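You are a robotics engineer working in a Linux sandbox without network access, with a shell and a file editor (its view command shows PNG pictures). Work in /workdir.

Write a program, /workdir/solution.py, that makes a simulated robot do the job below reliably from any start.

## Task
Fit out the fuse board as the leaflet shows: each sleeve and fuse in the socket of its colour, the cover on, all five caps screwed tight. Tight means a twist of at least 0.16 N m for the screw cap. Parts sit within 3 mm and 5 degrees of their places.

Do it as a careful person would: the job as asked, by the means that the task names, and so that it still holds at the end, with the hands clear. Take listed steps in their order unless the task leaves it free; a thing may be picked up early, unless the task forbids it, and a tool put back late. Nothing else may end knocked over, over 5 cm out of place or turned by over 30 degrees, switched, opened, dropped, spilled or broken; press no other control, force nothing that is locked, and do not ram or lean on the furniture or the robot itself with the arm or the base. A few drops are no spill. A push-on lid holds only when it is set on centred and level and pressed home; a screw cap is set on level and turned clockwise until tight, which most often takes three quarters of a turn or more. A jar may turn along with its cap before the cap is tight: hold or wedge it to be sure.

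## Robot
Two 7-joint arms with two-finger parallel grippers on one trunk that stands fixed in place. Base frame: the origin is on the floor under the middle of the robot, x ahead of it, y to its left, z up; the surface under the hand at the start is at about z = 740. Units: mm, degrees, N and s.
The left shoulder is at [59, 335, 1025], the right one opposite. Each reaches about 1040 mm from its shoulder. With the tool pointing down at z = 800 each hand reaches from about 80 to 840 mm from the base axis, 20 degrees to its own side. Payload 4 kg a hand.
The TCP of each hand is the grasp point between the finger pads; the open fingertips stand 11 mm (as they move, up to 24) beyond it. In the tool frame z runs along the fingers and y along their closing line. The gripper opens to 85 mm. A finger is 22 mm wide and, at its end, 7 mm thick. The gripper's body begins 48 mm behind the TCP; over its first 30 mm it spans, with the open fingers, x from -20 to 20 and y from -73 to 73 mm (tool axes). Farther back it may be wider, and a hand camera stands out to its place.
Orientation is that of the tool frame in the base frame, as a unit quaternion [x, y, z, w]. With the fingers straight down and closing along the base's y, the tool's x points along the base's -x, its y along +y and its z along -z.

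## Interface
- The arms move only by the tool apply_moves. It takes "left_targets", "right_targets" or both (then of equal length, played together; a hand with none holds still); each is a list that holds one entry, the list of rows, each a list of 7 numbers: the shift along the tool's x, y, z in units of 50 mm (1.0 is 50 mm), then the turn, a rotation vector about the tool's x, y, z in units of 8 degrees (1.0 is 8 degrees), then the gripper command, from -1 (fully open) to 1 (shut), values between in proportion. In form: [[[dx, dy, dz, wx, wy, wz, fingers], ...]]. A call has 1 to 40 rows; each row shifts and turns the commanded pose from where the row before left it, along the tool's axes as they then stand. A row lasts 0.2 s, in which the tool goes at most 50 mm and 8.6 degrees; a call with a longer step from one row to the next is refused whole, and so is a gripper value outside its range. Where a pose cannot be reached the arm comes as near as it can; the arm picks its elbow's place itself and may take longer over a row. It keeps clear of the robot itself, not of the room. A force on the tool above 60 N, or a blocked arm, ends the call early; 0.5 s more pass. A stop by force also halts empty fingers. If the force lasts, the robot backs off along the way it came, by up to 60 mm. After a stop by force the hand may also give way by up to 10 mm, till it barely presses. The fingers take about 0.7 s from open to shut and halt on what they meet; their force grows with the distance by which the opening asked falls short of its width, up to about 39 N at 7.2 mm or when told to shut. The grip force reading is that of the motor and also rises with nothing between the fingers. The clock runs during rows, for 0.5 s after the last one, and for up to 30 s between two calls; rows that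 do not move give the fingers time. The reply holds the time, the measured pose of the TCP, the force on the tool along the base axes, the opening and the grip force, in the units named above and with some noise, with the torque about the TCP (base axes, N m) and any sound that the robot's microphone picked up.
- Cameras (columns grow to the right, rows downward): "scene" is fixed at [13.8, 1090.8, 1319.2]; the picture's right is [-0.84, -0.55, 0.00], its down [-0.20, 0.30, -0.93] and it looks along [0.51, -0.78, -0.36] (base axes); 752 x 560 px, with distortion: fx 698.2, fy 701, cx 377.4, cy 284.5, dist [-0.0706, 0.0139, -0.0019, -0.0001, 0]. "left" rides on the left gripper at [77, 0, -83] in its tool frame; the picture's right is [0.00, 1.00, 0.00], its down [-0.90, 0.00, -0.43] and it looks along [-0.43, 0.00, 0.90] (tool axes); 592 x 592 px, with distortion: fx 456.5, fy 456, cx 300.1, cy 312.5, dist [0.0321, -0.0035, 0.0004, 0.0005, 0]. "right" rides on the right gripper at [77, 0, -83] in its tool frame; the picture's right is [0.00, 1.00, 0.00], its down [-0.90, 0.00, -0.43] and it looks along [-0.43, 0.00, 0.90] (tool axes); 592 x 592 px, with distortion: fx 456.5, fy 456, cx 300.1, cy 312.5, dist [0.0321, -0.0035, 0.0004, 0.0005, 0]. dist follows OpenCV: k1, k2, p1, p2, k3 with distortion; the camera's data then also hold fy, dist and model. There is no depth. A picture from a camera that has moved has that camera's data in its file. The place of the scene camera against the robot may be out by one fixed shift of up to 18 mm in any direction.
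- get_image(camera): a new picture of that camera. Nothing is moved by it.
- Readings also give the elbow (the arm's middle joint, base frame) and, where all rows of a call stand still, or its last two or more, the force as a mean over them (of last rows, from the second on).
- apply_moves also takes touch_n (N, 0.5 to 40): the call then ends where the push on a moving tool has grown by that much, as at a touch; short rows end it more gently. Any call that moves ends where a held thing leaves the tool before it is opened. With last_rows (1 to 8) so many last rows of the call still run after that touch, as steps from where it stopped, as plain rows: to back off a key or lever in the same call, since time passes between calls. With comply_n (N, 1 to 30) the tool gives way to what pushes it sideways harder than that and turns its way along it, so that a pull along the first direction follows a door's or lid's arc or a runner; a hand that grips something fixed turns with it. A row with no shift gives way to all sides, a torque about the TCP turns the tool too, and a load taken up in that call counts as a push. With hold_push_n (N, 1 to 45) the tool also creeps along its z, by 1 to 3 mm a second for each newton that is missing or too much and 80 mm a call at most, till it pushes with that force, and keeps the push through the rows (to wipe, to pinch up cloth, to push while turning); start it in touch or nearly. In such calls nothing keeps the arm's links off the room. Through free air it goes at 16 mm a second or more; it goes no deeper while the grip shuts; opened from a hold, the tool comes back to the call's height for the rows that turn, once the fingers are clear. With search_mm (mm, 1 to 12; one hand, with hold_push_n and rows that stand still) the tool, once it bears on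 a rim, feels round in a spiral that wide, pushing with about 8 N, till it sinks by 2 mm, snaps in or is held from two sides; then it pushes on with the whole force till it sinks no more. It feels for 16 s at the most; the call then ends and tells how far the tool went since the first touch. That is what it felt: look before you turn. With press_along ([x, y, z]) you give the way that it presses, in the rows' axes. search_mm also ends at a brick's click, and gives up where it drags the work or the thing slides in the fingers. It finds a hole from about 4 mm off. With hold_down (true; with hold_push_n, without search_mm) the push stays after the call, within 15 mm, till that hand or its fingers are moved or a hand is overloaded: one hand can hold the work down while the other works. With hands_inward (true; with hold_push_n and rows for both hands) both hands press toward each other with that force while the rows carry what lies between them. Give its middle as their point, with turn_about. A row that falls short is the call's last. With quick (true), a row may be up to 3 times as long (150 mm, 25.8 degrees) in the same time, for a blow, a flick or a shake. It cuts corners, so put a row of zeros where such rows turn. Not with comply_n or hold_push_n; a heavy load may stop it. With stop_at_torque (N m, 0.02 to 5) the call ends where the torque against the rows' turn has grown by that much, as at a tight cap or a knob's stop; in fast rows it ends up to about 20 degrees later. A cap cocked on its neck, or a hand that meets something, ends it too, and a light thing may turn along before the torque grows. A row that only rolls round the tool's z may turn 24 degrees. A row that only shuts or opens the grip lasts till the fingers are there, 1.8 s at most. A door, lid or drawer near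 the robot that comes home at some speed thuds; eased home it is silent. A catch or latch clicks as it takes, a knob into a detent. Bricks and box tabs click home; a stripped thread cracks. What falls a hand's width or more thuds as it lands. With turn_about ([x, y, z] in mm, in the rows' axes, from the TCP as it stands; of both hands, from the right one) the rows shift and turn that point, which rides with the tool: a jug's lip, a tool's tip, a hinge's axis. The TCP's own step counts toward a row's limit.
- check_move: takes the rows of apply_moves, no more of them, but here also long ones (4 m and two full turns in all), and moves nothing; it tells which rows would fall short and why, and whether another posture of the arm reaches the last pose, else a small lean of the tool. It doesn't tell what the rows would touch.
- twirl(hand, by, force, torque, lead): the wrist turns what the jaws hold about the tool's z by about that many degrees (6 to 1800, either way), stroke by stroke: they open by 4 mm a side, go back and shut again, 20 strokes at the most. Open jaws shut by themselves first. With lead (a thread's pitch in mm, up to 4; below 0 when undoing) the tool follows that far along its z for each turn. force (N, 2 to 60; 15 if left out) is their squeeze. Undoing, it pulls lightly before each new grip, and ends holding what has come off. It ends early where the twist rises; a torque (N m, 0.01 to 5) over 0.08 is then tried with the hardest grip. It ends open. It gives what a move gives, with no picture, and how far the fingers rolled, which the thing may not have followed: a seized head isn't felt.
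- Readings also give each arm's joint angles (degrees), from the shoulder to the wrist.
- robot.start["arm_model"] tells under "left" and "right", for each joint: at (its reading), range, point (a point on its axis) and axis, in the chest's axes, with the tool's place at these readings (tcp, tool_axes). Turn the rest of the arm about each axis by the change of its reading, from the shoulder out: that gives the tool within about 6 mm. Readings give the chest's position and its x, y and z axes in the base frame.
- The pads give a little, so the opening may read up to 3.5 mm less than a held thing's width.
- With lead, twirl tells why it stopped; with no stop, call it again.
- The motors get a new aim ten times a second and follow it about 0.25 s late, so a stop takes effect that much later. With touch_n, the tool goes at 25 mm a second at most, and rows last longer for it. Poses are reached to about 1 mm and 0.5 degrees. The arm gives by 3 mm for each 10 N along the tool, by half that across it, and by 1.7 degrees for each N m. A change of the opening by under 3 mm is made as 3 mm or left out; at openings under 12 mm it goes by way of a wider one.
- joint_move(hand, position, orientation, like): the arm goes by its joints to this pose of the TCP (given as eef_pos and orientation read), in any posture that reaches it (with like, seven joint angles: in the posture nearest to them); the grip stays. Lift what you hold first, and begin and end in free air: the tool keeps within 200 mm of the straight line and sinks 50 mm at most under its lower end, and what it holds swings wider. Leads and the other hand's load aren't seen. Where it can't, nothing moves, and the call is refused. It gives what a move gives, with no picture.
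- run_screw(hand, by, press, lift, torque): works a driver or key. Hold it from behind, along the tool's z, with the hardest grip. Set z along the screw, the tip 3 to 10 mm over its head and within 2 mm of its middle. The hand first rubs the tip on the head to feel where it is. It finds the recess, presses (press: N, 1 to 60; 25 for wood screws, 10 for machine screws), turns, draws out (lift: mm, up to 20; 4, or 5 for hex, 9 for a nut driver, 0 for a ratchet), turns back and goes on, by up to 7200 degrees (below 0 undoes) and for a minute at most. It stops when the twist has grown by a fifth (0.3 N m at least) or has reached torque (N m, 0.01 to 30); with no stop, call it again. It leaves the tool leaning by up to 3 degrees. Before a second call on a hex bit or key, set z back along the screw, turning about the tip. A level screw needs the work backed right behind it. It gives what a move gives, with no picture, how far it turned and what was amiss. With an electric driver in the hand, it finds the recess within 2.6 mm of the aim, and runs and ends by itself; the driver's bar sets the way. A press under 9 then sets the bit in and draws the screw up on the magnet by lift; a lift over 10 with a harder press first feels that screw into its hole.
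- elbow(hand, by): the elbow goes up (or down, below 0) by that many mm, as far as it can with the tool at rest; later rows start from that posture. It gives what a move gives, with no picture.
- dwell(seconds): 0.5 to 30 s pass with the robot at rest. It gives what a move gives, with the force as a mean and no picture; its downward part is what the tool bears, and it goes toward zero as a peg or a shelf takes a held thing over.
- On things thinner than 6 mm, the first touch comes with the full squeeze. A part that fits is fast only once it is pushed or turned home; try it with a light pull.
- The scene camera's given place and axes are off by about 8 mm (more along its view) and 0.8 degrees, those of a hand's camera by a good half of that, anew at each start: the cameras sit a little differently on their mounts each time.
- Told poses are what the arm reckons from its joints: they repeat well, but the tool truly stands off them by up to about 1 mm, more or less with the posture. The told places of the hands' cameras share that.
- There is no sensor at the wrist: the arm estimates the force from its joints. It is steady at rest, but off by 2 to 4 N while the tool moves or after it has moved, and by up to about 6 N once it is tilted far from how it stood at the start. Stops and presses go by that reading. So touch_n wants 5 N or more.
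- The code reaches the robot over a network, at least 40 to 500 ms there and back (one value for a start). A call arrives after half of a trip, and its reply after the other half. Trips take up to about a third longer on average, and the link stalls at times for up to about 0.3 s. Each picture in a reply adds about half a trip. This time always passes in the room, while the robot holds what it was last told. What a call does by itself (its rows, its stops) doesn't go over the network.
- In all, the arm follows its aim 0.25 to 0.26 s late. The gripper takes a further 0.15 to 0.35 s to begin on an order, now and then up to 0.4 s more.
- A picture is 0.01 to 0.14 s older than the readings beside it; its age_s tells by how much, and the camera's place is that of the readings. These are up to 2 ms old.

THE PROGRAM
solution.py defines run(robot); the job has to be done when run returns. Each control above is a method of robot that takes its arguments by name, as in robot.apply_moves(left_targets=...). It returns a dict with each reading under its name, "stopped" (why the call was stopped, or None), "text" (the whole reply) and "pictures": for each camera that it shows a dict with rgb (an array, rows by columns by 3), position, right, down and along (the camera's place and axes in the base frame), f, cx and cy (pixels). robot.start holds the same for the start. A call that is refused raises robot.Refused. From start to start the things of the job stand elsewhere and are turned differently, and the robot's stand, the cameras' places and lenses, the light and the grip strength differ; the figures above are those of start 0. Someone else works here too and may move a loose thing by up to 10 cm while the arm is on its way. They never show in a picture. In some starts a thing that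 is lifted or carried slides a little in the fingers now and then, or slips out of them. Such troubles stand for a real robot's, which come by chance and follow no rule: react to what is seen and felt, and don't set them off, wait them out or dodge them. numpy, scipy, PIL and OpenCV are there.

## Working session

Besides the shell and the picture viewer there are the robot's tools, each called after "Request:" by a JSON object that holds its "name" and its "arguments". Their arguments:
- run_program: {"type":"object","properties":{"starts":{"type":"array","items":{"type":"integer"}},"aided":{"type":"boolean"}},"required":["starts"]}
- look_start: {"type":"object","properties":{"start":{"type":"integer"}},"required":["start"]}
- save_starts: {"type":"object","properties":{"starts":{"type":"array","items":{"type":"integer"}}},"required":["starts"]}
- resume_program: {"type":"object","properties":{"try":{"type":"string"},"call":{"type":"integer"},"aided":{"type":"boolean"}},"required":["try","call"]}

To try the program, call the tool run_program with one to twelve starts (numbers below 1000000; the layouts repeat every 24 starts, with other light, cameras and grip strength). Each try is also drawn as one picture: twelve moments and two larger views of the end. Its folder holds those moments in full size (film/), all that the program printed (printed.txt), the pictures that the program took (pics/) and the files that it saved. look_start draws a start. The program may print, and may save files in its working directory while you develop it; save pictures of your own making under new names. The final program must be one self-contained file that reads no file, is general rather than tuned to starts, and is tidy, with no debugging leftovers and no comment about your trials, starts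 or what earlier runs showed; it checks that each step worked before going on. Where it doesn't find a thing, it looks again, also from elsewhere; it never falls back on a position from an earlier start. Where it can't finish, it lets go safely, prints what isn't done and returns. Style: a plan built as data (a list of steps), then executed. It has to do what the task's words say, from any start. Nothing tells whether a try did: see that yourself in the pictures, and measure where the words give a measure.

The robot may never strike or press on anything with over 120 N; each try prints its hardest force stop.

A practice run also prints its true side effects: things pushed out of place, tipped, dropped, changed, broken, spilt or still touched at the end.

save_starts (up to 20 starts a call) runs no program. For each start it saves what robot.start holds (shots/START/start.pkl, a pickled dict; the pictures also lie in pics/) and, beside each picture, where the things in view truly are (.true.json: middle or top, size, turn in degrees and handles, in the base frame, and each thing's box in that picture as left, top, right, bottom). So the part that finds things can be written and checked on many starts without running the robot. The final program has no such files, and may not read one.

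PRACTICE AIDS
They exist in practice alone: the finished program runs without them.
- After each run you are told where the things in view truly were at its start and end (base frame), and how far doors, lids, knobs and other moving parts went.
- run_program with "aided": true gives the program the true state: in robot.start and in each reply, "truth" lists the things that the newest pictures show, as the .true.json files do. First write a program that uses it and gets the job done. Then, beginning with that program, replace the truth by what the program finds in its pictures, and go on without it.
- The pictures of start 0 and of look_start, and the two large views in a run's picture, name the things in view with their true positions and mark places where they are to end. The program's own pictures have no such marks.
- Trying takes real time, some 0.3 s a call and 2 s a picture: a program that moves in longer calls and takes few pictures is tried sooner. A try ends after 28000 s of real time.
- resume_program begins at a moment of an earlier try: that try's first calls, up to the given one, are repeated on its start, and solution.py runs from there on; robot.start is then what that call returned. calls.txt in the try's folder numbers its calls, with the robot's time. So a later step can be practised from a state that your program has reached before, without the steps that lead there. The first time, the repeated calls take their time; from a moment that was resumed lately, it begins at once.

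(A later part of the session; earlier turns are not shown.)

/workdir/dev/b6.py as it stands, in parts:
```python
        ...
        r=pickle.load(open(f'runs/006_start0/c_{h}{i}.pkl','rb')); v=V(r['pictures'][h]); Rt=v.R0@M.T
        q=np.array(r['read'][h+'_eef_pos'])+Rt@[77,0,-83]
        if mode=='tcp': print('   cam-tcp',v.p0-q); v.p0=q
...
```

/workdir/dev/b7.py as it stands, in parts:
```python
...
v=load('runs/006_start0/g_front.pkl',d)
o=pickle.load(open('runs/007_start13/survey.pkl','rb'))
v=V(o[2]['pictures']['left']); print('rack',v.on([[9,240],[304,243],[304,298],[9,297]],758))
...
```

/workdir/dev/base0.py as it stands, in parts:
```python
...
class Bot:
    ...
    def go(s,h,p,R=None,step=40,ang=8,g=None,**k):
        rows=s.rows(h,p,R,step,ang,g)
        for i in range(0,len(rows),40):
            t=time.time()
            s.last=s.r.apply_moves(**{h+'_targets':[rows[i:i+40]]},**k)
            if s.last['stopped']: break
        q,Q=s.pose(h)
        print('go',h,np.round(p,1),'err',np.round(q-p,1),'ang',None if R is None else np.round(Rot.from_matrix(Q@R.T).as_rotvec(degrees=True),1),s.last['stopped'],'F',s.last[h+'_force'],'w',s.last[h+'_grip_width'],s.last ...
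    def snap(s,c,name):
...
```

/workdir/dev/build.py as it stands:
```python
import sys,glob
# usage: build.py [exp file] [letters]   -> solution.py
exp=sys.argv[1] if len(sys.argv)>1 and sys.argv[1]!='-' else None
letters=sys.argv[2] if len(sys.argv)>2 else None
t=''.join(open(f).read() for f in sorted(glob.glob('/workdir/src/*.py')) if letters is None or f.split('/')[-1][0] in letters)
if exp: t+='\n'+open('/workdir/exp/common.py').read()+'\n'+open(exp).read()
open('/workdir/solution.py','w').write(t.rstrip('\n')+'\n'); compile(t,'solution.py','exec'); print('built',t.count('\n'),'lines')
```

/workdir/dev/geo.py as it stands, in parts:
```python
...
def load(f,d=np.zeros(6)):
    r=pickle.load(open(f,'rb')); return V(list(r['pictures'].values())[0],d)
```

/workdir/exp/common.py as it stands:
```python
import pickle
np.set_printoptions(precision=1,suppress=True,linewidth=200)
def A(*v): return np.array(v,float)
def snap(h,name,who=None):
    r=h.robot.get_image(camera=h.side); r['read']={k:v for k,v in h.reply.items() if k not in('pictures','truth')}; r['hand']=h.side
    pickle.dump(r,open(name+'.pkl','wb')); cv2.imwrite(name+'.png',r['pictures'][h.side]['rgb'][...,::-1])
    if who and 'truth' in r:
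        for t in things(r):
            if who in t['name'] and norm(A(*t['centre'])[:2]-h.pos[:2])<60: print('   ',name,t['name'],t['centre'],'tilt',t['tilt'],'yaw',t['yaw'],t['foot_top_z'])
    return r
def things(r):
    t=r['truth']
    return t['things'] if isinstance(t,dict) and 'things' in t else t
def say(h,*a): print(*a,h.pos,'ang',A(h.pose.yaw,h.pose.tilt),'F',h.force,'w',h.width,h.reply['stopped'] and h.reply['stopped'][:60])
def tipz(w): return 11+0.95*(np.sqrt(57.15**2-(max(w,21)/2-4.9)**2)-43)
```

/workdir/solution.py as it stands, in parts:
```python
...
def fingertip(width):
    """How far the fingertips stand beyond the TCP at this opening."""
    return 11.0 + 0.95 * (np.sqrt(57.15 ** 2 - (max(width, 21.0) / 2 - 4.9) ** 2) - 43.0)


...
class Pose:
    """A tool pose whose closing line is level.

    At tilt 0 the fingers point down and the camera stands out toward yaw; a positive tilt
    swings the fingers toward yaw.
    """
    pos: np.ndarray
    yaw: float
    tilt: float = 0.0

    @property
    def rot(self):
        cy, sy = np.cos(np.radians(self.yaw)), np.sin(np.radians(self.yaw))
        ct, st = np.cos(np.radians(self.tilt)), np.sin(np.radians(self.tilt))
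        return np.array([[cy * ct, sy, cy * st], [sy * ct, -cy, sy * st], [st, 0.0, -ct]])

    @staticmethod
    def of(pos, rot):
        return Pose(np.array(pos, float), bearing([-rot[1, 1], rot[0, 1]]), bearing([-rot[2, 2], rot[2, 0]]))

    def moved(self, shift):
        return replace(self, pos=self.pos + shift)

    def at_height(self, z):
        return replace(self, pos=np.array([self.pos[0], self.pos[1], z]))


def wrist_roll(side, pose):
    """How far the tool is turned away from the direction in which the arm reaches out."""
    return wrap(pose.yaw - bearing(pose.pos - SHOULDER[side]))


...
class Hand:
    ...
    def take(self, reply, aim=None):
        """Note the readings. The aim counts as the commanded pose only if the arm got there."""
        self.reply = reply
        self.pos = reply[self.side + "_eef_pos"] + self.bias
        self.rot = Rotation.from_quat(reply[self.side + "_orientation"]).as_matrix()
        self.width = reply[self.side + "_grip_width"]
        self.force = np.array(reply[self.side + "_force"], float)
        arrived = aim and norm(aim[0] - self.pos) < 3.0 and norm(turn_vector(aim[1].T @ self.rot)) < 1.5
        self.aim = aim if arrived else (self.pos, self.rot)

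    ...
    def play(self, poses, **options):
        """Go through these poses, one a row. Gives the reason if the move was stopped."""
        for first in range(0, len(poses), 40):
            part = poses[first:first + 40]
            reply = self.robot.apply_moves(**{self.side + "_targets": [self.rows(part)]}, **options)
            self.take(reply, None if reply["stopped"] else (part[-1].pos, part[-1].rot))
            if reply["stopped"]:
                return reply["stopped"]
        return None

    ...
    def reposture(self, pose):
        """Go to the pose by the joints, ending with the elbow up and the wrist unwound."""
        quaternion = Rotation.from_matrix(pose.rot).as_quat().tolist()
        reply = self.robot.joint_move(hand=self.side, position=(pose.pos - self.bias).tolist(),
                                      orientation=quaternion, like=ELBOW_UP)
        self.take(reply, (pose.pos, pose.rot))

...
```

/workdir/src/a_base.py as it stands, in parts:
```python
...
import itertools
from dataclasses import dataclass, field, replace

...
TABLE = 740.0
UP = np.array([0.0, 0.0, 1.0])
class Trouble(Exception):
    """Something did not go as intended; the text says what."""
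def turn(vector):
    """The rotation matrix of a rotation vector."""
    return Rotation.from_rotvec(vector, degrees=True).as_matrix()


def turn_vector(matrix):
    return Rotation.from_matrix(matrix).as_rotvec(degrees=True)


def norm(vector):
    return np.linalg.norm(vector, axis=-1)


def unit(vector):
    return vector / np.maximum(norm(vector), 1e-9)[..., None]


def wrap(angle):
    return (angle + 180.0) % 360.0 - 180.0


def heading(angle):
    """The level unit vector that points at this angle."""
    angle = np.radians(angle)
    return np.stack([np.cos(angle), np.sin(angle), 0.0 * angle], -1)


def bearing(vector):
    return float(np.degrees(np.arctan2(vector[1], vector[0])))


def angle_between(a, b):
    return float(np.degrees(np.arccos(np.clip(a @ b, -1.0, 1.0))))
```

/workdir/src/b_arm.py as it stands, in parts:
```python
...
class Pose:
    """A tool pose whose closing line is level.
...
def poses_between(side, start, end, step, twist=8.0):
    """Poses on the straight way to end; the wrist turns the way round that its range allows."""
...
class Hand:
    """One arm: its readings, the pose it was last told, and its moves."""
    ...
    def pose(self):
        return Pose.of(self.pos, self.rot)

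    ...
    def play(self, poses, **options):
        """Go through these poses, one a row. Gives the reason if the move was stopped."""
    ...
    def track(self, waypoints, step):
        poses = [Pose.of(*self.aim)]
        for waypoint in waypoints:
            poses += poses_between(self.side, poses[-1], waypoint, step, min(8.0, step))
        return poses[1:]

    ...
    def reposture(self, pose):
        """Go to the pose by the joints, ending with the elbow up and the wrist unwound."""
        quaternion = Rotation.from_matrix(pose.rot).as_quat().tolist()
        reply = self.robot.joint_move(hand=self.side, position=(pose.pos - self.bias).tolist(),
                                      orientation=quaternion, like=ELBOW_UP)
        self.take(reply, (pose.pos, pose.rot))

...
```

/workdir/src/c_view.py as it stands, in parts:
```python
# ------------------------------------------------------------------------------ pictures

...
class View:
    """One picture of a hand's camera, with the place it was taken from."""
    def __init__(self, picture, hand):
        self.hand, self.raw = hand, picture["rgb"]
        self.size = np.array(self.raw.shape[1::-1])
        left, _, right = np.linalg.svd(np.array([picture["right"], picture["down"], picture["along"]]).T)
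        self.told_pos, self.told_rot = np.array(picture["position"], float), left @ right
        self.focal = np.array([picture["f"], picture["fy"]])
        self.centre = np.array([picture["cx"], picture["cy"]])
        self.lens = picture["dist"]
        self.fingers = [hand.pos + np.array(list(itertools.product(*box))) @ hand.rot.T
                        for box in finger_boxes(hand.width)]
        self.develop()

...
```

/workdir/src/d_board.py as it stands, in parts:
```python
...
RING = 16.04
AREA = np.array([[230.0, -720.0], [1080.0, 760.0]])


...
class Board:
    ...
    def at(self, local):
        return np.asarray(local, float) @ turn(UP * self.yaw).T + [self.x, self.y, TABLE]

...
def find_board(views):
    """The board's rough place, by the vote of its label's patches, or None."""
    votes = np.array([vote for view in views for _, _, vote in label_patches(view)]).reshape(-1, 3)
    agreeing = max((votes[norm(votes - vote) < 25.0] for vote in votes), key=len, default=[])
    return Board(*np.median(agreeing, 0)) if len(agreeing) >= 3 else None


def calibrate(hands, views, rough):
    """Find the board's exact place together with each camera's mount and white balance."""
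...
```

View /workdir/runs/013_start4/film.png

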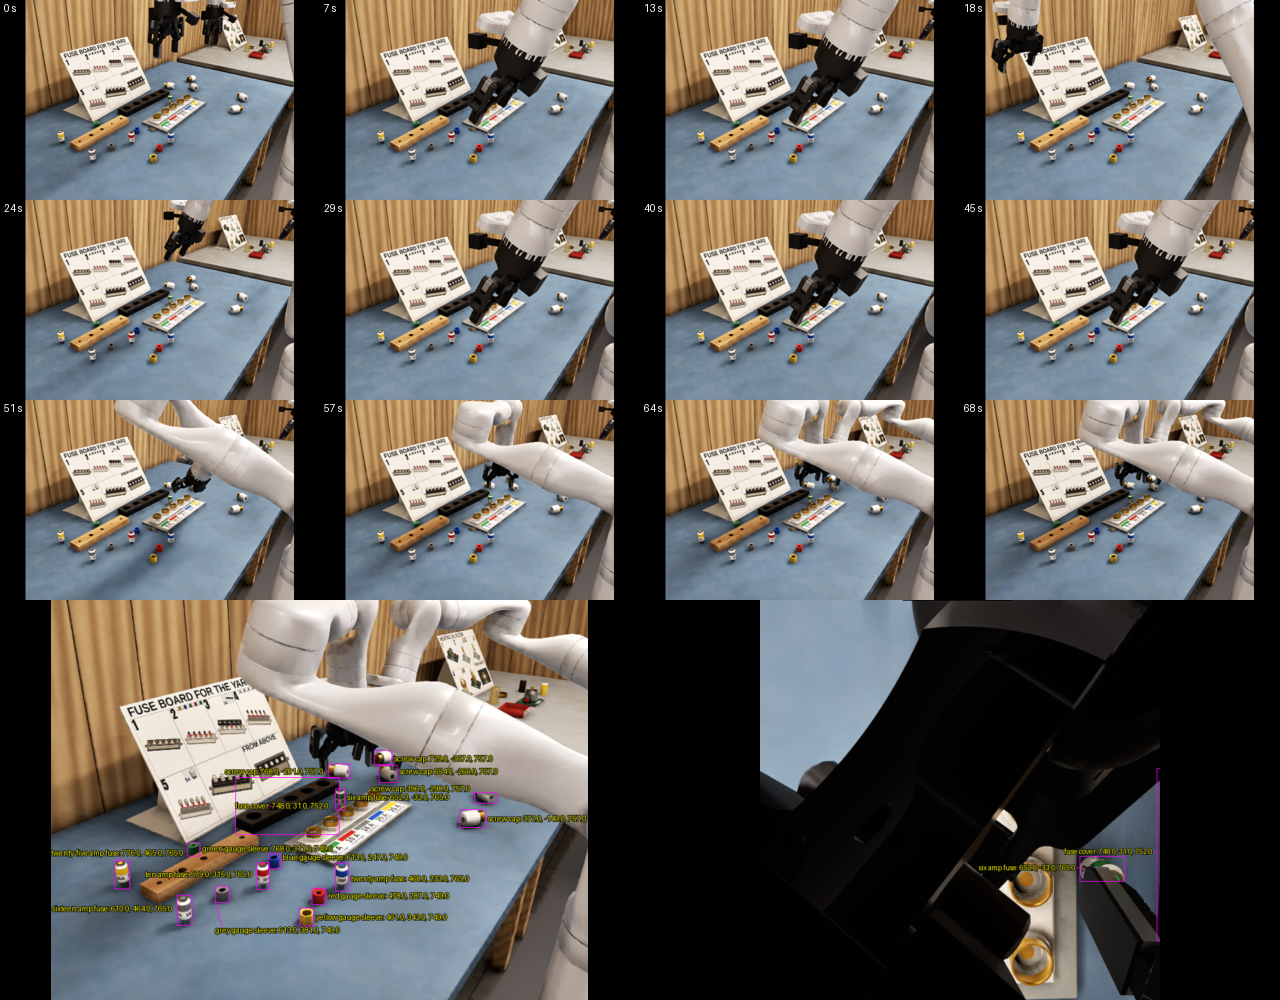

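```bash
cd /workdir && python3 - <<'E'
import pickle,numpy as np
np.set_printoptions(precision=2,suppress=True,linewidth=200)
s=pickle.load(open('shots/0/start.pkl','rb'))
m=s['arm_model']['left']
for k,v in m.items(): print(k,v)
E
cat > exp/e7.py <<'E'
def run(robot):
    h=Hand(robot,'left'); R=Hand(robot,'right')
    R.reposture(Pose(A(300,-500,1040),0,25))
    def J(t): print(t,h.pos,A(h.pose.yaw,h.pose.tilt),'q',A(*h.reply['left_joint angles']),'el',A(*h.reply['left_elbow']),h.reply['time'],'|'.join(h.reply['text'].split('\n')[19:])[-150:] if 'short' in h.reply['text'] else '')
    def slow(P,n=3):
        ps=h.track([P],40)
        for i in range(0,len(ps),n): h.play(ps[i:i+n]); J(' ')
    h.reposture(Pose(A(300,500,1040),0,25)); J('park')
    az=-31; m=A(578,19,740)
    slow(Pose(m-heading(az*1.)*60+UP*140,az,45),5); print('turn')
    slow(Pose(m+UP*150,az+90,0),2)
    h.reposture(Pose(m+UP*150,az,0)); J('rep')
    slow(Pose(m+UP*150,az+90,0),4);slow(Pose(m+UP*150,az-90,0),6);slow(Pose(m+UP*150,az,0),6); print('tilt')
    slow(Pose(m+UP*150,az,65),3); slow(Pose(m+UP*150,az+30,65),2); slow(Pose(m+UP*150,az+30,0),3)
E
python3 dev/build.py exp/e7.py ab
```

```text
at [-12.49, 18.67, -51.16, 81.61, 14.47, 86.5, 141.9]
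range [[-175.0, 175.0], [-126.0, 126.0], [-175.0, 175.0], [2.0, 145.0], [-175.0, 175.0], [-117.0, 117.0], [-175.0, 175.0]]
point [[60.0, 330.0, -128.4], [58.8, 335.2, 0.0], [123.2, 356.0, 199.3], [185.2, 365.7, 400.2], [345.4, 232.6, 389.2], [428.5, 167.3, 382.8], [428.5, 167.1, 215.4]]
axis [[0.0, 0.0, -1.0], [-0.2163, 0.9763, 0.0], [0.3125, 0.0692, 0.9474], [0.5848, 0.7719, -0.2493], [0.7861, -0.6151, -0.0604], [0.6162, 0.7876, 0.0002], [0.0006, -0.0002, -1.0]]
slides [False, False, False, False, False, False, False]
tcp [428.6, 167.1, 73.3]
tool_axes [[-1.0, -0.0009, -0.0006], [-0.0009, 1.0, -0.0002], [0.0006, -0.0002, -1.0]]
built 226 lines
```

Request:
{"name": "run_program", "arguments": {"starts": [4]}}

```text
start 4: the program ran to its end; ended at 63 s after 30 calls; force stops 0; side effects: none; picture: runs/014_start4/film.png
truly, at the start (base frame, mm): fuse cover middle [748.0, 31.0, 752.0], turned -93.0 degrees; green gauge sleeve middle [768.0, 311.0, 749.0], turned -137.0 degrees; six amp fuse middle [652.0, -33.0, 765.0], turned 40.0 degrees; red gauge sleeve middle [478.0, 287.0, 749.0], turned -109.0 degrees; ten amp fuse middle [579.0, 315.0, 765.0], turned -97.0 degrees; grey gauge sleeve middle [613.0, 381.0, 749.0], turned 71.0 degrees; sixteen amp fuse middle [610.0, 464.0, 765.0], turned 43.0 degrees; blue gauge sleeve middle [613.0, 247.0, 749.0], turned 48.0 degrees; twenty amp fuse middle [468.0, 233.0, 765.0], turned -15.0 degrees; yellow gauge sleeve middle [461.0, 343.0, 749.0], turned 168.0 degrees; twenty-five amp fuse middle [776.0, 465.0, 765.0], turned 93.0 degrees; screw cap middle [654.0, -266.0, 757.0], turned 104.0 degrees; screw cap middle [372.0, -149.0, 757.0], turned 12.0 degrees; screw cap middle [396.0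, -298.0, 757.0], turned 104.0 degrees; screw cap middle [768.0, -201.0, 757.0], turned 148.0 degrees; screw cap middle [729.0, -367.0, 757.0], turned -147.0 degrees
truly, at the end (base frame, mm): fuse cover middle [748.0, 31.0, 752.0], turned -93.0 degrees; green gauge sleeve middle [768.0, 311.0, 749.0], turned -137.0 degrees; six amp fuse middle [652.0, -33.0, 765.0], turned 40.0 degrees; red gauge sleeve middle [478.0, 287.0, 749.0], turned -109.0 degrees; ten amp fuse middle [579.0, 315.0, 765.0], turned -97.0 degrees; grey gauge sleeve middle [613.0, 381.0, 749.0], turned 71.0 degrees; sixteen amp fuse middle [610.0, 464.0, 765.0], turned 43.0 degrees; blue gauge sleeve middle [613.0, 247.0, 749.0], turned 48.0 degrees; twenty amp fuse middle [468.0, 233.0, 765.0], turned -15.0 degrees; yellow gauge sleeve middle [461.0, 343.0, 749.0], turned 168.0 degrees; twenty-five amp fuse middle [776.0, 465.0, 765.0], turned 93.0 degrees; screw cap middle [654.0, -266.0, 757.0], turned 104.0 degrees; screw cap middle [372.0, -149.0, 757.0], turned 12.0 degrees; screw cap middle [396.0, -298.0, 757.0], turned 104.0 degrees; screw cap middle [768.0, -201.0, 757.0], turned 148.0 degrees; screw cap middle [729.0, -367.0, 757.0], turned -147.0 degrees
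  [558.6  31.6 886.2] [24.6 17.4] q [  37.2   39.8   -3.2   82.3 -157.5  -52.5  102.9] el [ 277.9  171.  1347.9] 23.8 
  [565.6  25.3 888.2] [38.  10.4] q [  30.1   44.2  -11.8   72.2 -159.4  -63.1   94.4] el [ 315.9  187.9 1326.9] 24.8 
  [574.6  21.2 889.4] [52.1  3.3] q [  23.5   48.2  -19.4   64.7 -161.2  -69.6   84.5] el [ 348.1  211.1 1306.9] 25.7 
  [577.6  19.1 889.7] [59.   0.2] q [  20.5   49.7  -23.4   62.6 -161.3  -71.1   78.7] el [ 361.   223.8 1299. ] 26.6 
rep [578.   19.1 890. ] [-30.7   0. ] q [33.  47.3  4.7 63.2 -3.9 69.6  2.3] el [ 322.9  166.1 1310. ] 37.3 
  [577.4  18.6 889.9] [-1.  -0.1] q [ 36.1  47.4  11.4  63.6  -9.2  69.8 -24.1] el [ 314.   152.1 1309.1] 38.7 
  [578.2  19.2 890.1] [29.1 -0.4] q [ 39.1  48.   18.2  63.4 -14.4  70.9 -51. ] el [ 306.9  135.9 1304.9] 40.1 
  [578.3  19.2 889.7] [59.1 -0.1] q [ 42.3  48.5  24.9  63.9 -19.4  71.3 -77.8] el [ 298.   120.9 1301.8] 41.6 
  [578.5  18.4 890.6] [12.   0.1] q [ 37.2  47.6  13.6  63.3 -10.5  70.2 -36.4] el [ 312.2  146.  1307.1] 43.4 
  [577.4  19.  889.4] [-35.1  -0.1] q [32.1 47.4  2.2 63.2 -1.4 69.5  5. ] el [ 325.1  169.9 1310. ] 45.2 
  [578.5  19.4 889.7] [-82.    0.2] q [26.4 48.1 -9.3 62.6  7.2 70.  46.9] el [ 342.   195.9 1307. ] 47.0 
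  [577.9  18.5 890.1] [-121.3    0.1] q [ 22.5  48.9 -18.6  62.8  14.8  70.3  81.3] el [ 354.1  214.  1303. ] 48.5 
  [578.   18.4 890.2] [-76.2   0.1] q [27.7 47.8 -6.8 62.8  5.3 69.7 42. ] el [ 337.9  189.9 1308.2] 50.3 
  [577.9  19.1 890.1] [-31.1   0. ] q [32.5 47.3  3.5 63.3 -2.7 69.5  1.9] el [ 323.8  167.8 1310. ] 52.1 
tilt
  [578.2  19.  890.4] [-31.2  21.7] q [32.2 34.9  2.3 92.7 -3.1 30.8  2.9] el [ 266.8  206.1 1369.8] 53.3 
  [578.1  19.1 889.8] [-31.1  43.4] q [ 29.4  32.3  -1.8 115.6  -3.4 -11.3   4.2] el [ 258.1  224.1 1381.1] 54.7 
  [577.5  18.7 890.2] [-31.1  65. ] q [ 27.7  43.   -4.  130.2  -0.8 -58.1   2.8] el [ 316.1  202.1 1333. ] 56.1 
  [578.3  19.9 889.8] [-16.4  65. ] q [ 46.3  43.3   5.  127.5 -27.1 -55.1   1.1] el [ 263.9  125.  1331.1] 57.1 
  [578.6  18.9 890.3] [-1.4 64.9] q [ 63.9  45.7  17.2 119.1 -56.2 -45.3   6.9] el [ 198.    61.  1318.1] 58.2 
  [577.9  19.  890.4] [-1.  43.3] q [  60.9   36.8   23.3  108.4 -106.2  -15.8   66.3] el [ 189.   110.9 1360.1] 60.0 
  [578.1  18.8 890. ] [-1.1 21.7] q [  24.4   39.2  -21.6   88.1 -139.6  -44.2  114.7] el [ 303.   226.2 1352.1] 61.7 
  [577.6  18.7 890.4] [-1.3  0.1] q [  17.    51.3  -32.1   62.4 -154.2  -72.8  134.7] el [ 374.1  240.  1289.9] 62.9
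```

```bash
cd /workdir && d=$(ls -d runs/*_start4 | tail -1); head -14 $d/printed.txt
```

```text
park [ 300.2  499.8 1039.4] [-0.2 25. ] q [ -0.8 -19.5  40.7 124.9  -5.2  51.4  44.6] el [ -77.   334.9 1423.1] 12.5 
  [381.3 339.3 982.8] [-10.9  31.9] q [ 10.4 -13.   19.5 139.6 -16.1  23.3  34. ] el [ -29.9  352.1 1435. ] 14.1 
  [462.  178.3 925.7] [-22.1  39.2] q [  65.9   14.5   55.7  140.9 -120.1   18.5  122.5] el [ 113.1  232.  1431.2] 17.8 
  [526.7  49.4 879.4] [-31.   44.8] q [  67.4   38.1   51.5  129.5 -132.7   35.9  122.6] el [ 168.1   90.  1353.2] 19.4 
turn
  [534.2  45.3 882.4] [-17.2  38. ] q [  64.3   32.5   36.9  120.1 -122.     7.3   99.1] el [ 165.   126.  1377.9] 20.6 
  [542.2  40.9 883.1] [-3.4 31.2] q [  45.6   31.4    6.6  107.4 -135.7  -21.7  104. ] el [ 217.9  177.2 1383.9] 21.8 
  [550.7  35.  884.7] [10.4 24.1] q [  40.2   35.3   -0.9   94.6 -148.5  -38.7  105.8] el [ 248.9  176.9 1368.1] 22.8 
  [558.6  31.6 886.2] [24.6 17.4] q [  37.2   39.8   -3.2   82.3 -157.5  -52.5  102.9] el [ 277.9  171.  1347.9] 23.8 
  [565.6  25.3 888.2] [38.  10.4] q [  30.1   44.2  -11.8   72.2 -159.4  -63.1   94.4] el [ 315.9  187.9 1326.9] 24.8 
  [574.6  21.2 889.4] [52.1  3.3] q [  23.5   48.2  -19.4   64.7 -161.2  -69.6   84.5] el [ 348.1  211.1 1306.9] 25.7 
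  [577.6  19.1 889.7] [59.   0.2] q [  20.5   49.7  -23.4   62.6 -161.3  -71.1   78.7] el [ 361.   223.8 1299. ] 26.6 
rep [578.   19.1 890. ] [-30.7   0. ] q [33.  47.3  4.7 63.2 -3.9 69.6  2.3] el [ 322.9  166.1 1310. ] 37.3 
  [577.4  18.6 889.9] [-1.  -0.1] q [ 36.1  47.4  11.4  63.6  -9.2  69.8 -24.1] el [ 314.   152.1 1309.1] 38.7 
```

```bash
cd /workdir
cat > /tmp/kin.py <<'E'
class Chain:
    """The joints of one arm, to foresee how it will follow a path."""

    def __init__(self, start, side):
        model = start["arm_model"][side]
        self.rest, self.limits = np.array(model["at"]), np.array(model["range"])
        self.points = np.array(model["point"]) + start["chest position"]
        self.axes = unit(np.array(model["axis"]))
        self.tcp = np.array(model["tcp"]) + start["chest position"]
        self.tool = Rotation.from_quat(start[side + "_orientation"]).as_matrix()
        self.shoulder = self.points[1]

    def forward(self, joints):
        """The tool's position and rotation, and their rates per joint (metres and radians)."""
        rot, shift, points, axes = np.eye(3), np.zeros(3), [], []
        for point, axis, step in zip(self.points, self.axes, turn(self.axes * (joints - self.rest)[:, None])):
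            points.append(rot @ point + shift)
            axes.append(rot @ axis)
            rot = rot @ step
            shift = points[-1] - rot @ point
        pos = rot @ self.tcp + shift
        return pos, rot @ self.tool, np.vstack([np.cross(axes, pos - points).T / 1000.0, np.transpose(axes)])

    def follow(self, joints, poses):
        """The joints after these poses, by least motion as the arm does it; None if it would get stuck."""
        for pose in poses:
            for share in (0.5, 1.0, 1.0):
                pos, rot, rates = self.forward(joints)
                gap = np.append((pose.pos - pos) / 1000.0, np.radians(turn_vector(pose.rot @ rot.T)))
                joints = joints + share * np.degrees(rates.T @ np.linalg.solve(rates @ rates.T + 1e-5 * np.eye(6), gap))
            margin = np.minimum(joints - self.limits[:, 0], self.limits[:, 1] - joints)
            if norm(gap) > 0.02 or (margin < JOINT_MARGIN).any():
                return None
        return joints
E
python3 - <<'E'
import pickle
exec(open('/workdir/src/a_base.py').read()); exec(open('/workdir/src/b_arm.py').read()); JOINT_MARGIN=np.array([3,3,3,3,3,3,3]); exec(open('/tmp/kin.py').read())
np.set_printoptions(precision=1,suppress=True,linewidth=200)
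import time
s=pickle.load(open('/workdir/shots/4/start.pkl','rb')); c=Chain(s,'left'); A=lambda *v:np.array(v,float)
print(c.shoulder)
az=-31; m=A(578,19,740)
def seq(q,P,L):
    for Q in L:
        ps=poses_between('left',P,Q,40); t=time.time(); q=c.follow(q,ps); P=Q; print(q,len(ps),round(time.time()-t,3))
seq(A(-0.8,-19.5,40.7,124.9,-5.2,51.4,44.6),Pose(A(300,500,1040),0,25),[Pose(m-heading(az*1.)*60+UP*140,az,45),Pose(m+UP*150,az+90,0)])
seq(A(33,47.3,4.7,63.2,-3.9,69.6,2.3),Pose(m+UP*150,az,0),[Pose(m+UP*150,az+90,0),Pose(m+UP*150,az-90,0),Pose(m+UP*150,az,0),Pose(m+UP*150,az,65),Pose(m+UP*150,az+30,65),Pose(m+UP*150,az+30,0)])
E
```

```text
[  59.3  335.4 1024.8]
None 14 0.007Traceback (most recent call last):
  File "<stdin>", line 11, in <module>
  File "<stdin>", line 10, in seq
  File "<string>", line 28, in follow
  File "<string>", line 16, in forward
TypeError: unsupported operand type(s) for -: 'NoneType' and 'float'
```

```bash
cd /workdir && python3 - <<'E'
import pickle
exec(open('/workdir/src/a_base.py').read()); exec(open('/workdir/src/b_arm.py').read()); JOINT_MARGIN=-np.array([30]*7); exec(open('/tmp/kin.py').read())
np.set_printoptions(precision=1,suppress=True,linewidth=200)
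import time
s=pickle.load(open('/workdir/shots/4/start.pkl','rb')); c=Chain(s,'left'); A=lambda *v:np.array(v,float)
print(c.forward(A(-0.8,-19.5,40.7,124.9,-5.2,51.4,44.6))[0], c.forward(A(33,47.3,4.7,63.2,-3.9,69.6,2.3))[0])
az=-31; m=A(578,19,740)
def seq(q,P,L):
    for Q in L:
        ps=poses_between('left',P,Q,40)
        if Q is L[0]:
            r=q
            for p in ps[:14]:
                r=c.follow(r,[p]); print('    ',r)
        q=c.follow(q,ps); P=Q; print(q,len(ps))
seq(A(-0.8,-19.5,40.7,124.9,-5.2,51.4,44.6),Pose(A(300,500,1040),0,25),[Pose(m-heading(az*1.)*60+UP*140,az,45),Pose(m+UP*150,az+90,0)])
seq(A(33,47.3,4.7,63.2,-3.9,69.6,2.3),Pose(m+UP*150,az,0),[Pose(m+UP*150,az+1,0),Pose(m+UP*150,az+90,0),Pose(m+UP*150,az-90,0),Pose(m+UP*150,az,0),Pose(m+UP*150,az,65),Pose(m+UP*150,az+30,65),Pose(m+UP*150,az+30,0)])
E
```

```text
[ 300.4  500.1 1039.6] [577.8  18.4 890.5]
     [  0.1 -19.9  35.5 128.8  -6.2  46.6  41.5]
     [  1.8 -19.4  31.1 132.3  -8.1  41.5  39.3]
     [  4.1 -18.1  27.  135.3 -10.5  35.8  37.4]
     [  7.1 -16.   23.4 137.8 -13.3  29.7  35.9]
     [ 10.9 -13.1  20.4 139.8 -16.9  23.2  35.1]
     [ 16.1  -9.4  18.9 141.2 -22.   16.5  36. ]
     [ 24.9  -5.1  21.2 142.1 -31.8   9.9  42.2]
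     [ 42.7  -0.5  34.1 142.5 -71.9   5.4  79.4]
     NoneTraceback (most recent call last):
  File "<stdin>", line 16, in <module>
  File "<stdin>", line 14, in seq
  File "<string>", line 28, in follow
  File "<string>", line 16, in forward
TypeError: unsupported operand type(s) for -: 'NoneType' and 'float'
```

```bash
cd /workdir && python3 - <<'E'
import pickle
exec(open('/workdir/src/a_base.py').read()); exec(open('/workdir/src/b_arm.py').read()); JOINT_MARGIN=-np.array([30]*7); exec(open('/tmp/kin.py').read())
np.set_printoptions(precision=1,suppress=True,linewidth=200)
s=pickle.load(open('/workdir/shots/4/start.pkl','rb')); c=Chain(s,'left'); A=lambda *v:np.array(v,float)
az=-31; m=A(578,19,740)
def seq(q,P,L):
    for Q in L:
        ps=poses_between('left',P,Q,40); mx=0
        for p in ps:
            r=c.follow(q,[p]); mx=max(mx,abs(r-q).max()); q=r
        P=Q; print(q,len(ps),round(mx))
seq(A(33,47.3,4.7,63.2,-3.9,69.6,2.3),Pose(m+UP*150,az,0),[Pose(m+UP*150,az+90,0),Pose(m+UP*150,az-90,0),Pose(m+UP*150,az,0),Pose(m+UP*150,az,65),Pose(m+UP*150,az+30,65),Pose(m+UP*150,az+30,0)])
E
```

```text
[ 42.6  48.7  25.7  63.8 -20.1  71.6 -77.4] 12 7
[ 23.5  48.7 -16.3  62.6  13.   70.3  82.2] 23 7
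[33.1 47.4  4.8 63.2 -3.7 69.6  2.5] 12 7
[ 26.8  43.2  -5.3 130.1  -1.5 -58.2   4.2] 9 16
[ 50.8  45.1  -1.7 118.4 -58.9 -56.4  16.3] 4 15
[  16.4   51.8  -33.6   62.2 -153.   -73.1  133.9] 9 23
```

```bash
cd /workdir && cat >> src/a_base.py <<'E'
def box(x, y, z):
    """The corners of a box with these ranges."""
    return np.array(list(itertools.product(x, y, z)), float)


E
python3 - <<'E'
p='/workdir/src/a_base.py'; t=open(p).read()
t=t.replace('''UP = np''','''AREA = np.array([[200.0, -760.0], [1160.0, 760.0]])     # the part of the table that is watched
UP = np''',1); open(p,'w').write(t)
p='/workdir/src/d_board.py'; t=open(p).read()
t=t.replace('''AREA = np.array([[230.0, -720.0], [1080.0, 760.0]])
''',''); open(p,'w').write(t)
p='/workdir/src/c_view.py'; t=open(p).read()
t=t.replace('''[hand.pos + np.array(list(itertools.product(*box))) @ hand.rot.T
                        for box in finger_boxes(hand.width)]''','''[hand.pos + box(*ranges) @ hand.rot.T for ranges in finger_boxes(hand.width)]'''); open(p,'w').write(t)
E
sed -i 's/^from dataclasses import dataclass, field, replace/from dataclasses import dataclass, replace\nfrom functools import lru_cache/' src/a_base.py
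cat > src/b_arm.py <<'E'
# --------------------------------------------------------------------------- the gripper

CAMERA_AT = np.array([77.0, 0.0, -83.0])
OPEN = 85.0
PAD = 11.0          # half a finger's width


def fingertip(width):
    """How far the fingertips stand beyond the TCP at this opening."""
    return 11.0 + 0.95 * (np.sqrt(57.15 ** 2 - (max(width, 21.0) / 2 - 4.9) ** 2) - 43.0)


def finger_boxes(width):
    """The x, y and z ranges, in the tool frame, of the boxes that the two fingers fill."""
    inner, tip = width / 2, fingertip(width)
    one = [((-PAD, PAD), (inner, inner + 7), (tip - 38, tip)),
           ((-8, 8), (inner + 7, inner + 14), (tip - 40, tip - 4)),
           ((-19, 19), (min(inner + 4, 20), inner + 22), (tip - 60, tip - 38)),
           ((-15, 15), (inner + 22, inner + 33), (tip - 70, tip - 41))]
    return one + [(x, (-y[1], -y[0]), z) for x, y, z in one]


@lru_cache(maxsize=None)
def gripper_points(width):
    """Points all over the gripper, its camera and the wrist, in the tool frame."""
    body = [((-22, 22), (-45, 45), (-100, -46)), ((-17, 17), (-75, 75), (-90, -57)),
            ((-56, -30), (-19, 19), (-119, -79)), ((66, 100), (-24, 24), (-116, -76)),
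            ((30, 80), (-48, 48), (-190, -110))]
    points = []
    for ranges, spacing in [(ranges, 8.0) for ranges in finger_boxes(width)] + [(ranges, 18.0) for ranges in body]:
        grid = box(*(np.linspace(low, high, int((high - low) // spacing) + 2) for low, high in ranges))
        points.append(grid[((grid == grid.min(0)) | (grid == grid.max(0))).any(1)])
    points += [47.0 * heading(np.arange(0.0, 360.0, 22.5)) + UP * z for z in np.arange(-98.0, -330.0, -20.0)]
    return np.vstack(points)


@dataclass
class Pose:
    """A tool pose whose closing line is level.

    At tilt 0 the fingers point down and the camera stands out toward yaw; a positive tilt
    swings the fingers toward yaw.
    """
    pos: np.ndarray
    yaw: float
    tilt: float = 0.0

    @property
    def rot(self):
        cy, sy = np.cos(np.radians(self.yaw)), np.sin(np.radians(self.yaw))
        ct, st = np.cos(np.radians(self.tilt)), np.sin(np.radians(self.tilt))
        return np.array([[cy * ct, sy, cy * st], [sy * ct, -cy, sy * st], [st, 0.0, -ct]])

    @staticmethod
    def of(pos, rot):
        return Pose(np.array(pos, float), bearing([-rot[1, 1], rot[0, 1]]), bearing([-rot[2, 2], rot[2, 0]]))

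    def carries(self, points):
        return self.pos + points @ self.rot.T

    def moved(self, shift):
        return replace(self, pos=self.pos + shift)

    def at_height(self, z):
        return replace(self, pos=np.array([self.pos[0], self.pos[1], z]))


class Terrain:
    """How high things stand on the table, as maps in which they are widened by each of MARGINS."""
    MARGINS = (2, 5, 10)
    LOOSE = TABLE + 56.0        # a loose part that was put somewhere unseen stays below this

    def __init__(self, solids):
        self.maps = np.full((len(self.MARGINS), *(AREA[1] - AREA[0]).astype(int)), TABLE, np.float32)
        for points in sorted(solids, key=lambda points: points[:, 2].max()):
            hull = cv2.convexHull(np.rint(points[:, :2] - AREA[0])[:, ::-1].astype(np.int32))
            for heights, margin in zip(self.maps, self.MARGINS):
                cv2.fillConvexPoly(heights, hull, float(points[:, 2].max()))
                cv2.polylines(heights, [hull], True, float(points[:, 2].max()), 2 * margin)

    def headroom(self, points, floor=TABLE):
        """By how much these points clear each of the maps."""
        x, y = np.clip((points[:, :2] - AREA[0] + 0.5).astype(int), 0, np.array(self.maps.shape[1:]) - 1).T
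        return (points[:, 2] - np.maximum(self.maps[:, x, y], floor)).min(1)


# ------------------------------------------------------------------------------ the arms

ELBOW_UP = [0, 20, 0, 100, 0, 40, 0]
JOINT_LIMITS = np.array([[-165, -118, -110, 16, -125, -113, -168], [165, 118, 110, 143, 125, 113, 168]])
UPPER_ARM, FOREARM, WRIST = 420.8, 314.4, 309.5


class Arm:
    """The geometry of one arm, to foresee what it reaches and how it follows a path."""

    def __init__(self, start, side):
        model = start["arm_model"][side]
        self.rest, self.axes = np.array(model["at"]), unit(np.array(model["axis"]))
        self.points = np.array(model["point"]) + start["chest position"]
        self.tcp = np.array(model["tcp"]) + start["chest position"]
        self.tool = Rotation.from_quat(start[side + "_orientation"]).as_matrix()
        self.shoulder = self.points[1]
        self.home = Pose(np.array([380.0, 500.0 * np.sign(self.shoulder[1]), 1040.0]), 0.0, 10.0)

    def outward(self, pos):
        return bearing(pos - self.shoulder)

    def roll(self, pose):
        """How far the tool is turned away from the direction in which the arm reaches out."""
        return wrap(pose.yaw - self.outward(pose.pos))

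    def strain(self, pose):
        """How awkward a pose is with the elbow up: from 0 (easy) to over 1 (out of reach)."""
        along = pose.rot[:, 2]
        reach = pose.pos - WRIST * along - self.shoulder
        distance = norm(reach)
        if not 290.0 < distance < 724.0:
            return 9.0
        ahead = (UPPER_ARM ** 2 - FOREARM ** 2 + distance ** 2) / (2 * distance)
        raised = unit(UP - reach * reach[2] / distance ** 2)
        elbow = ahead * reach / distance + np.sqrt(UPPER_ARM ** 2 - ahead ** 2) * raised
        bend = angle_between(unit(reach - elbow), along)
        return max((distance - 600.0) / 125.0, (400.0 - distance) / 115.0, (bend - 60.0) / 52.0,
                   (abs(self.roll(pose)) - 60.0) / 120.0, 0.0)

    def forward(self, joints):
        """The tool's position and rotation, and their rates per joint (in metres and radians)."""
        rot, shift, points, axes = np.eye(3), np.zeros(3), [], []
        for point, axis, step in zip(self.points, self.axes, turn(self.axes * (joints - self.rest)[:, None])):
            points.append(rot @ point + shift)
            axes.append(rot @ axis)
            rot = rot @ step
            shift = points[-1] - rot @ point
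        pos = rot @ self.tcp + shift
        return pos, rot @ self.tool, np.vstack([np.cross(axes, pos - points).T / 1000.0, np.transpose(axes)])

    def follow(self, joints, poses):
        """The joints after these poses, by least motion; None if one would whip round or reach its limit."""
        low, high = np.minimum(JOINT_LIMITS[0], joints - 1.0), np.maximum(JOINT_LIMITS[1], joints + 1.0)
        for pose in poses:
            before = joints
            for share in (0.5, 1.0, 1.0):
                pos, rot, rates = self.forward(joints)
                gap = np.append((pose.pos - pos) / 1000.0, np.radians(turn_vector(pose.rot @ rot.T)))
                step = rates.T @ np.linalg.solve(rates @ rates.T + 1e-5 * np.eye(6), gap)
                joints = joints + share * np.degrees(step)
            if norm(gap) > 0.02 or np.abs(joints - before).max() > 24.0 or ((joints < low) | (joints > high)).any():
                return None
        return joints

    def track(self, waypoints, step=40.0):
        """Poses, one a row, on straight lines through the waypoints; the wrist never turns past its back."""
        poses = []
        for start, end in zip(waypoints, waypoints[1:]):
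            yaw = self.roll(end) - self.roll(start) + wrap(self.outward(end.pos) - self.outward(start.pos))
            tilt, shift = end.tilt - start.tilt, end.pos - start.pos
            count = int(np.ceil(max(norm(shift) / step, np.hypot(yaw, tilt) / min(step, 7.5)) - 1e-6))
            poses += [Pose(start.pos + shift * k / count, start.yaw + yaw * k / count, start.tilt + tilt * k / count)
                      for k in range(1, count + 1)]
        return poses or waypoints[-1:]

    def ways_out(self, pose):
        """Ways from a pose to easier ones: none, stood upright, or squared up and then stood upright."""
        out = self.outward(pose.pos)
        easy = self.shoulder + heading(out) * np.clip(norm((pose.pos - self.shoulder)[:2]), 470.0, 600.0)
        return [[pose], [pose, Pose(easy, pose.yaw)], [pose, replace(pose, yaw=out), Pose(easy, out)]]

    def route(self, joints, start, goal, terrain, bulk):
        """Poses that take the bulk (points in the tool frame) up, across and down, and the joints then."""
        ways = sorted(itertools.product(self.ways_out(start), self.ways_out(goal)), key=lambda way: len(sum(way, [])))
        for first, last in ways:
            across = [pose.at_height(TABLE) for pose in first + last[::-1]]
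            room = min(terrain.headroom(pose.carries(bulk), terrain.LOOSE)[-1]
                       for pose in across[:1] + self.track(across, 25.0))
            lowest = max(TABLE + 10.0 - room, min(start.pos[2], goal.pos[2]))
            for height in (lowest, lowest + 70.0) if room > -260.0 else ():
                across = [pose.at_height(height) for pose in across]
                ends = [pose.at_height(max(height, pose.pos[2])) for pose in (start, goal)]
                poses = self.track([start, ends[0]] + across[1:-1] + [ends[1], goal])
                after = self.follow(joints, poses)
                if after is not None:
                    return poses, after
        return None


class Hand:
    """One arm at work: its readings, the pose it was last told, its moves and its camera."""

    def __init__(self, robot, side):
        self.robot, self.side, self.arm = robot, side, Arm(robot.start, side)
        self.opening = OPEN
        self.mount = np.zeros(6)    # how the camera sits off its told place: shift and turn
        self.gains = np.ones(3)     # the camera's white balance
        self.bias = np.zeros(3)     # from the told TCP to the TCP that goes with the told camera
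        self.take(robot.start)

    def take(self, reply, aim=None):
        """Note the readings. The aim counts as the commanded pose only if the arm got there."""
        self.reply = reply
        self.pos = reply[self.side + "_eef_pos"] + self.bias
        self.rot = Rotation.from_quat(reply[self.side + "_orientation"]).as_matrix()
        self.joints = np.array(reply[self.side + "_joint angles"])
        self.width = reply[self.side + "_grip_width"]
        self.aim = (aim.pos, aim.rot) if aim and self.is_at(aim, 4.0) else (self.pos, self.rot)

    def is_at(self, pose, slack):
        return norm(pose.pos - self.pos) < slack and norm(turn_vector(pose.rot.T @ self.rot)) < slack / 2

    @property
    def pose(self):
        return Pose.of(*self.aim)

    def rows(self, poses):
        pos, rot = self.aim
        fingers = float(np.clip(1.0 - 2 * self.opening / OPEN, -1.0, 1.0))
        rows = []
        for pose in poses:
            shift, spin = rot.T @ (pose.pos - pos), turn_vector(rot.T @ pose.rot)
            rows.append([*(shift / 50.0).tolist(), *(spin / 8.0).tolist(), fingers])
            pos, rot = pose.pos, pose.rot
        return rows

    def play(self, poses, **options):
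        """Go through these poses, one a row. Gives the reason if the move was stopped."""
        for first in range(0, len(poses), 40):
            part = poses[first:first + 40]
            reply = self.robot.apply_moves(**{self.side + "_targets": [self.rows(part)]}, **options)
            self.take(reply, None if reply["stopped"] else part[-1])
            if reply["stopped"]:
                return reply["stopped"]
            if not self.is_at(part[-1], 20.0):
                raise Trouble(f"the {self.side} arm fell short")
        return None

    def go(self, poses):
        """Go through these poses in free air and come to rest."""
        stopped = self.play(poses + poses[-1:] * 2)
        if stopped or not self.is_at(poses[-1], 6.0):
            raise Trouble(f"the {self.side} arm did not get there: {stopped or 'it fell short'}")

    def move(self, *waypoints, step=40.0):
        self.go(self.arm.track([self.pose, *waypoints], step))

    def feel(self, goal, force=6.0, step=2.0):
        """Creep toward the goal till something is touched. Gives whether it was."""
        return bool(self.play(self.arm.track([self.pose, goal], step), touch_n=force))

    def grip(self, opening):
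        self.opening = opening
        self.play([self.pose] * 3)

    def reposture(self, pose):
        """Go to the pose by the joints, ending with the elbow up and the wrist unwound."""
        quaternion = Rotation.from_matrix(pose.rot).as_quat().tolist()
        self.take(self.robot.joint_move(hand=self.side, position=(pose.pos - self.bias).tolist(),
                                        orientation=quaternion, like=ELBOW_UP), pose)

    def look(self):
        picture = self.robot.get_image(camera=self.side)["pictures"][self.side]
        change = picture["position"] - self.rot @ CAMERA_AT - self.pos
        self.bias, self.pos, self.aim = self.bias + change, self.pos + change, (self.aim[0] + change, self.aim[1])
        return View(picture, self)


E
cat > exp/common.py <<'E'
import pickle
np.set_printoptions(precision=1,suppress=True,linewidth=200)
def A(*v): return np.array(v,float)
def things(r):
    t=r['truth']
    return t['things'] if isinstance(t,dict) and 'things' in t else t
def say(h,*a): print(*a,h.pos,'ang',A(h.pose.yaw,h.pose.tilt),'q',h.joints,'w',h.width,h.reply['stopped'] and h.reply['stopped'][:60])
def keep(h,out):
    r=h.robot.get_image(camera=h.side); picture=r['pictures'][h.side]
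    change = picture["position"] - h.rot @ CAMERA_AT - h.pos
    h.bias, h.pos, h.aim = h.bias + change, h.pos + change, (h.aim[0] + change, h.aim[1])
    out.append(dict(pic=picture,side=h.side,pos=h.pos,rot=h.rot,width=h.width,bias=h.bias,joints=h.joints,truth=things(r) if 'truth' in r else None))
    return View(picture,h)
E
cat > exp/e6.py <<'E'
def run(robot):
    hands=[Hand(robot,'left'),Hand(robot,'right')]; out=[]; views=[]; T=Terrain([])
    def to(h,P):
        r=h.arm.route(h.joints,h.pose,P,T,gripper_points(85))
        if r is None: say(h,'noroute',P); return
        h.go(r[0])
        if abs(r[1]-h.joints).max()>10: print('drift',r[1],h.joints)
    for h in hands: h.reposture(h.arm.home)
    for h in hands:
        s=np.sign(h.arm.shoulder[1])
        for x,y in ((320,480),(520,480),(720,480),(720,160),(520,160),(320,160)):
            P=Pose(A(x,y*s,1040),0,25); to(h,P); views.append(keep(h,out))
        to(h,h.arm.home)
    b=find_board(views)
    cal=[]
    for h in hands:
        m=b.at([-20,0,0]); d=(m-h.arm.shoulder)*[1,1,0]; az=bearing(d); c=m-unit(d)*max(0,norm(d)-670)
        for P in (Pose(c+UP*150+heading(az+90)*30,az+90,0),Pose(c+UP*110,az,0),Pose(c+UP*150+heading(az-90)*30,az-90,0)):
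            to(h,P); cal.append(keep(h,out))
        to(h,h.arm.home)
    pickle.dump(out,open('survey.pkl','wb'))
    b=calibrate(hands,views+cal,b); print(np.round([b.x,b.y,b.yaw],2).tolist(),*[np.round(h.mount,2).tolist() for h in hands])
E
python3 dev/build.py exp/e6.py abcd
```

```text
built 663 lines
```

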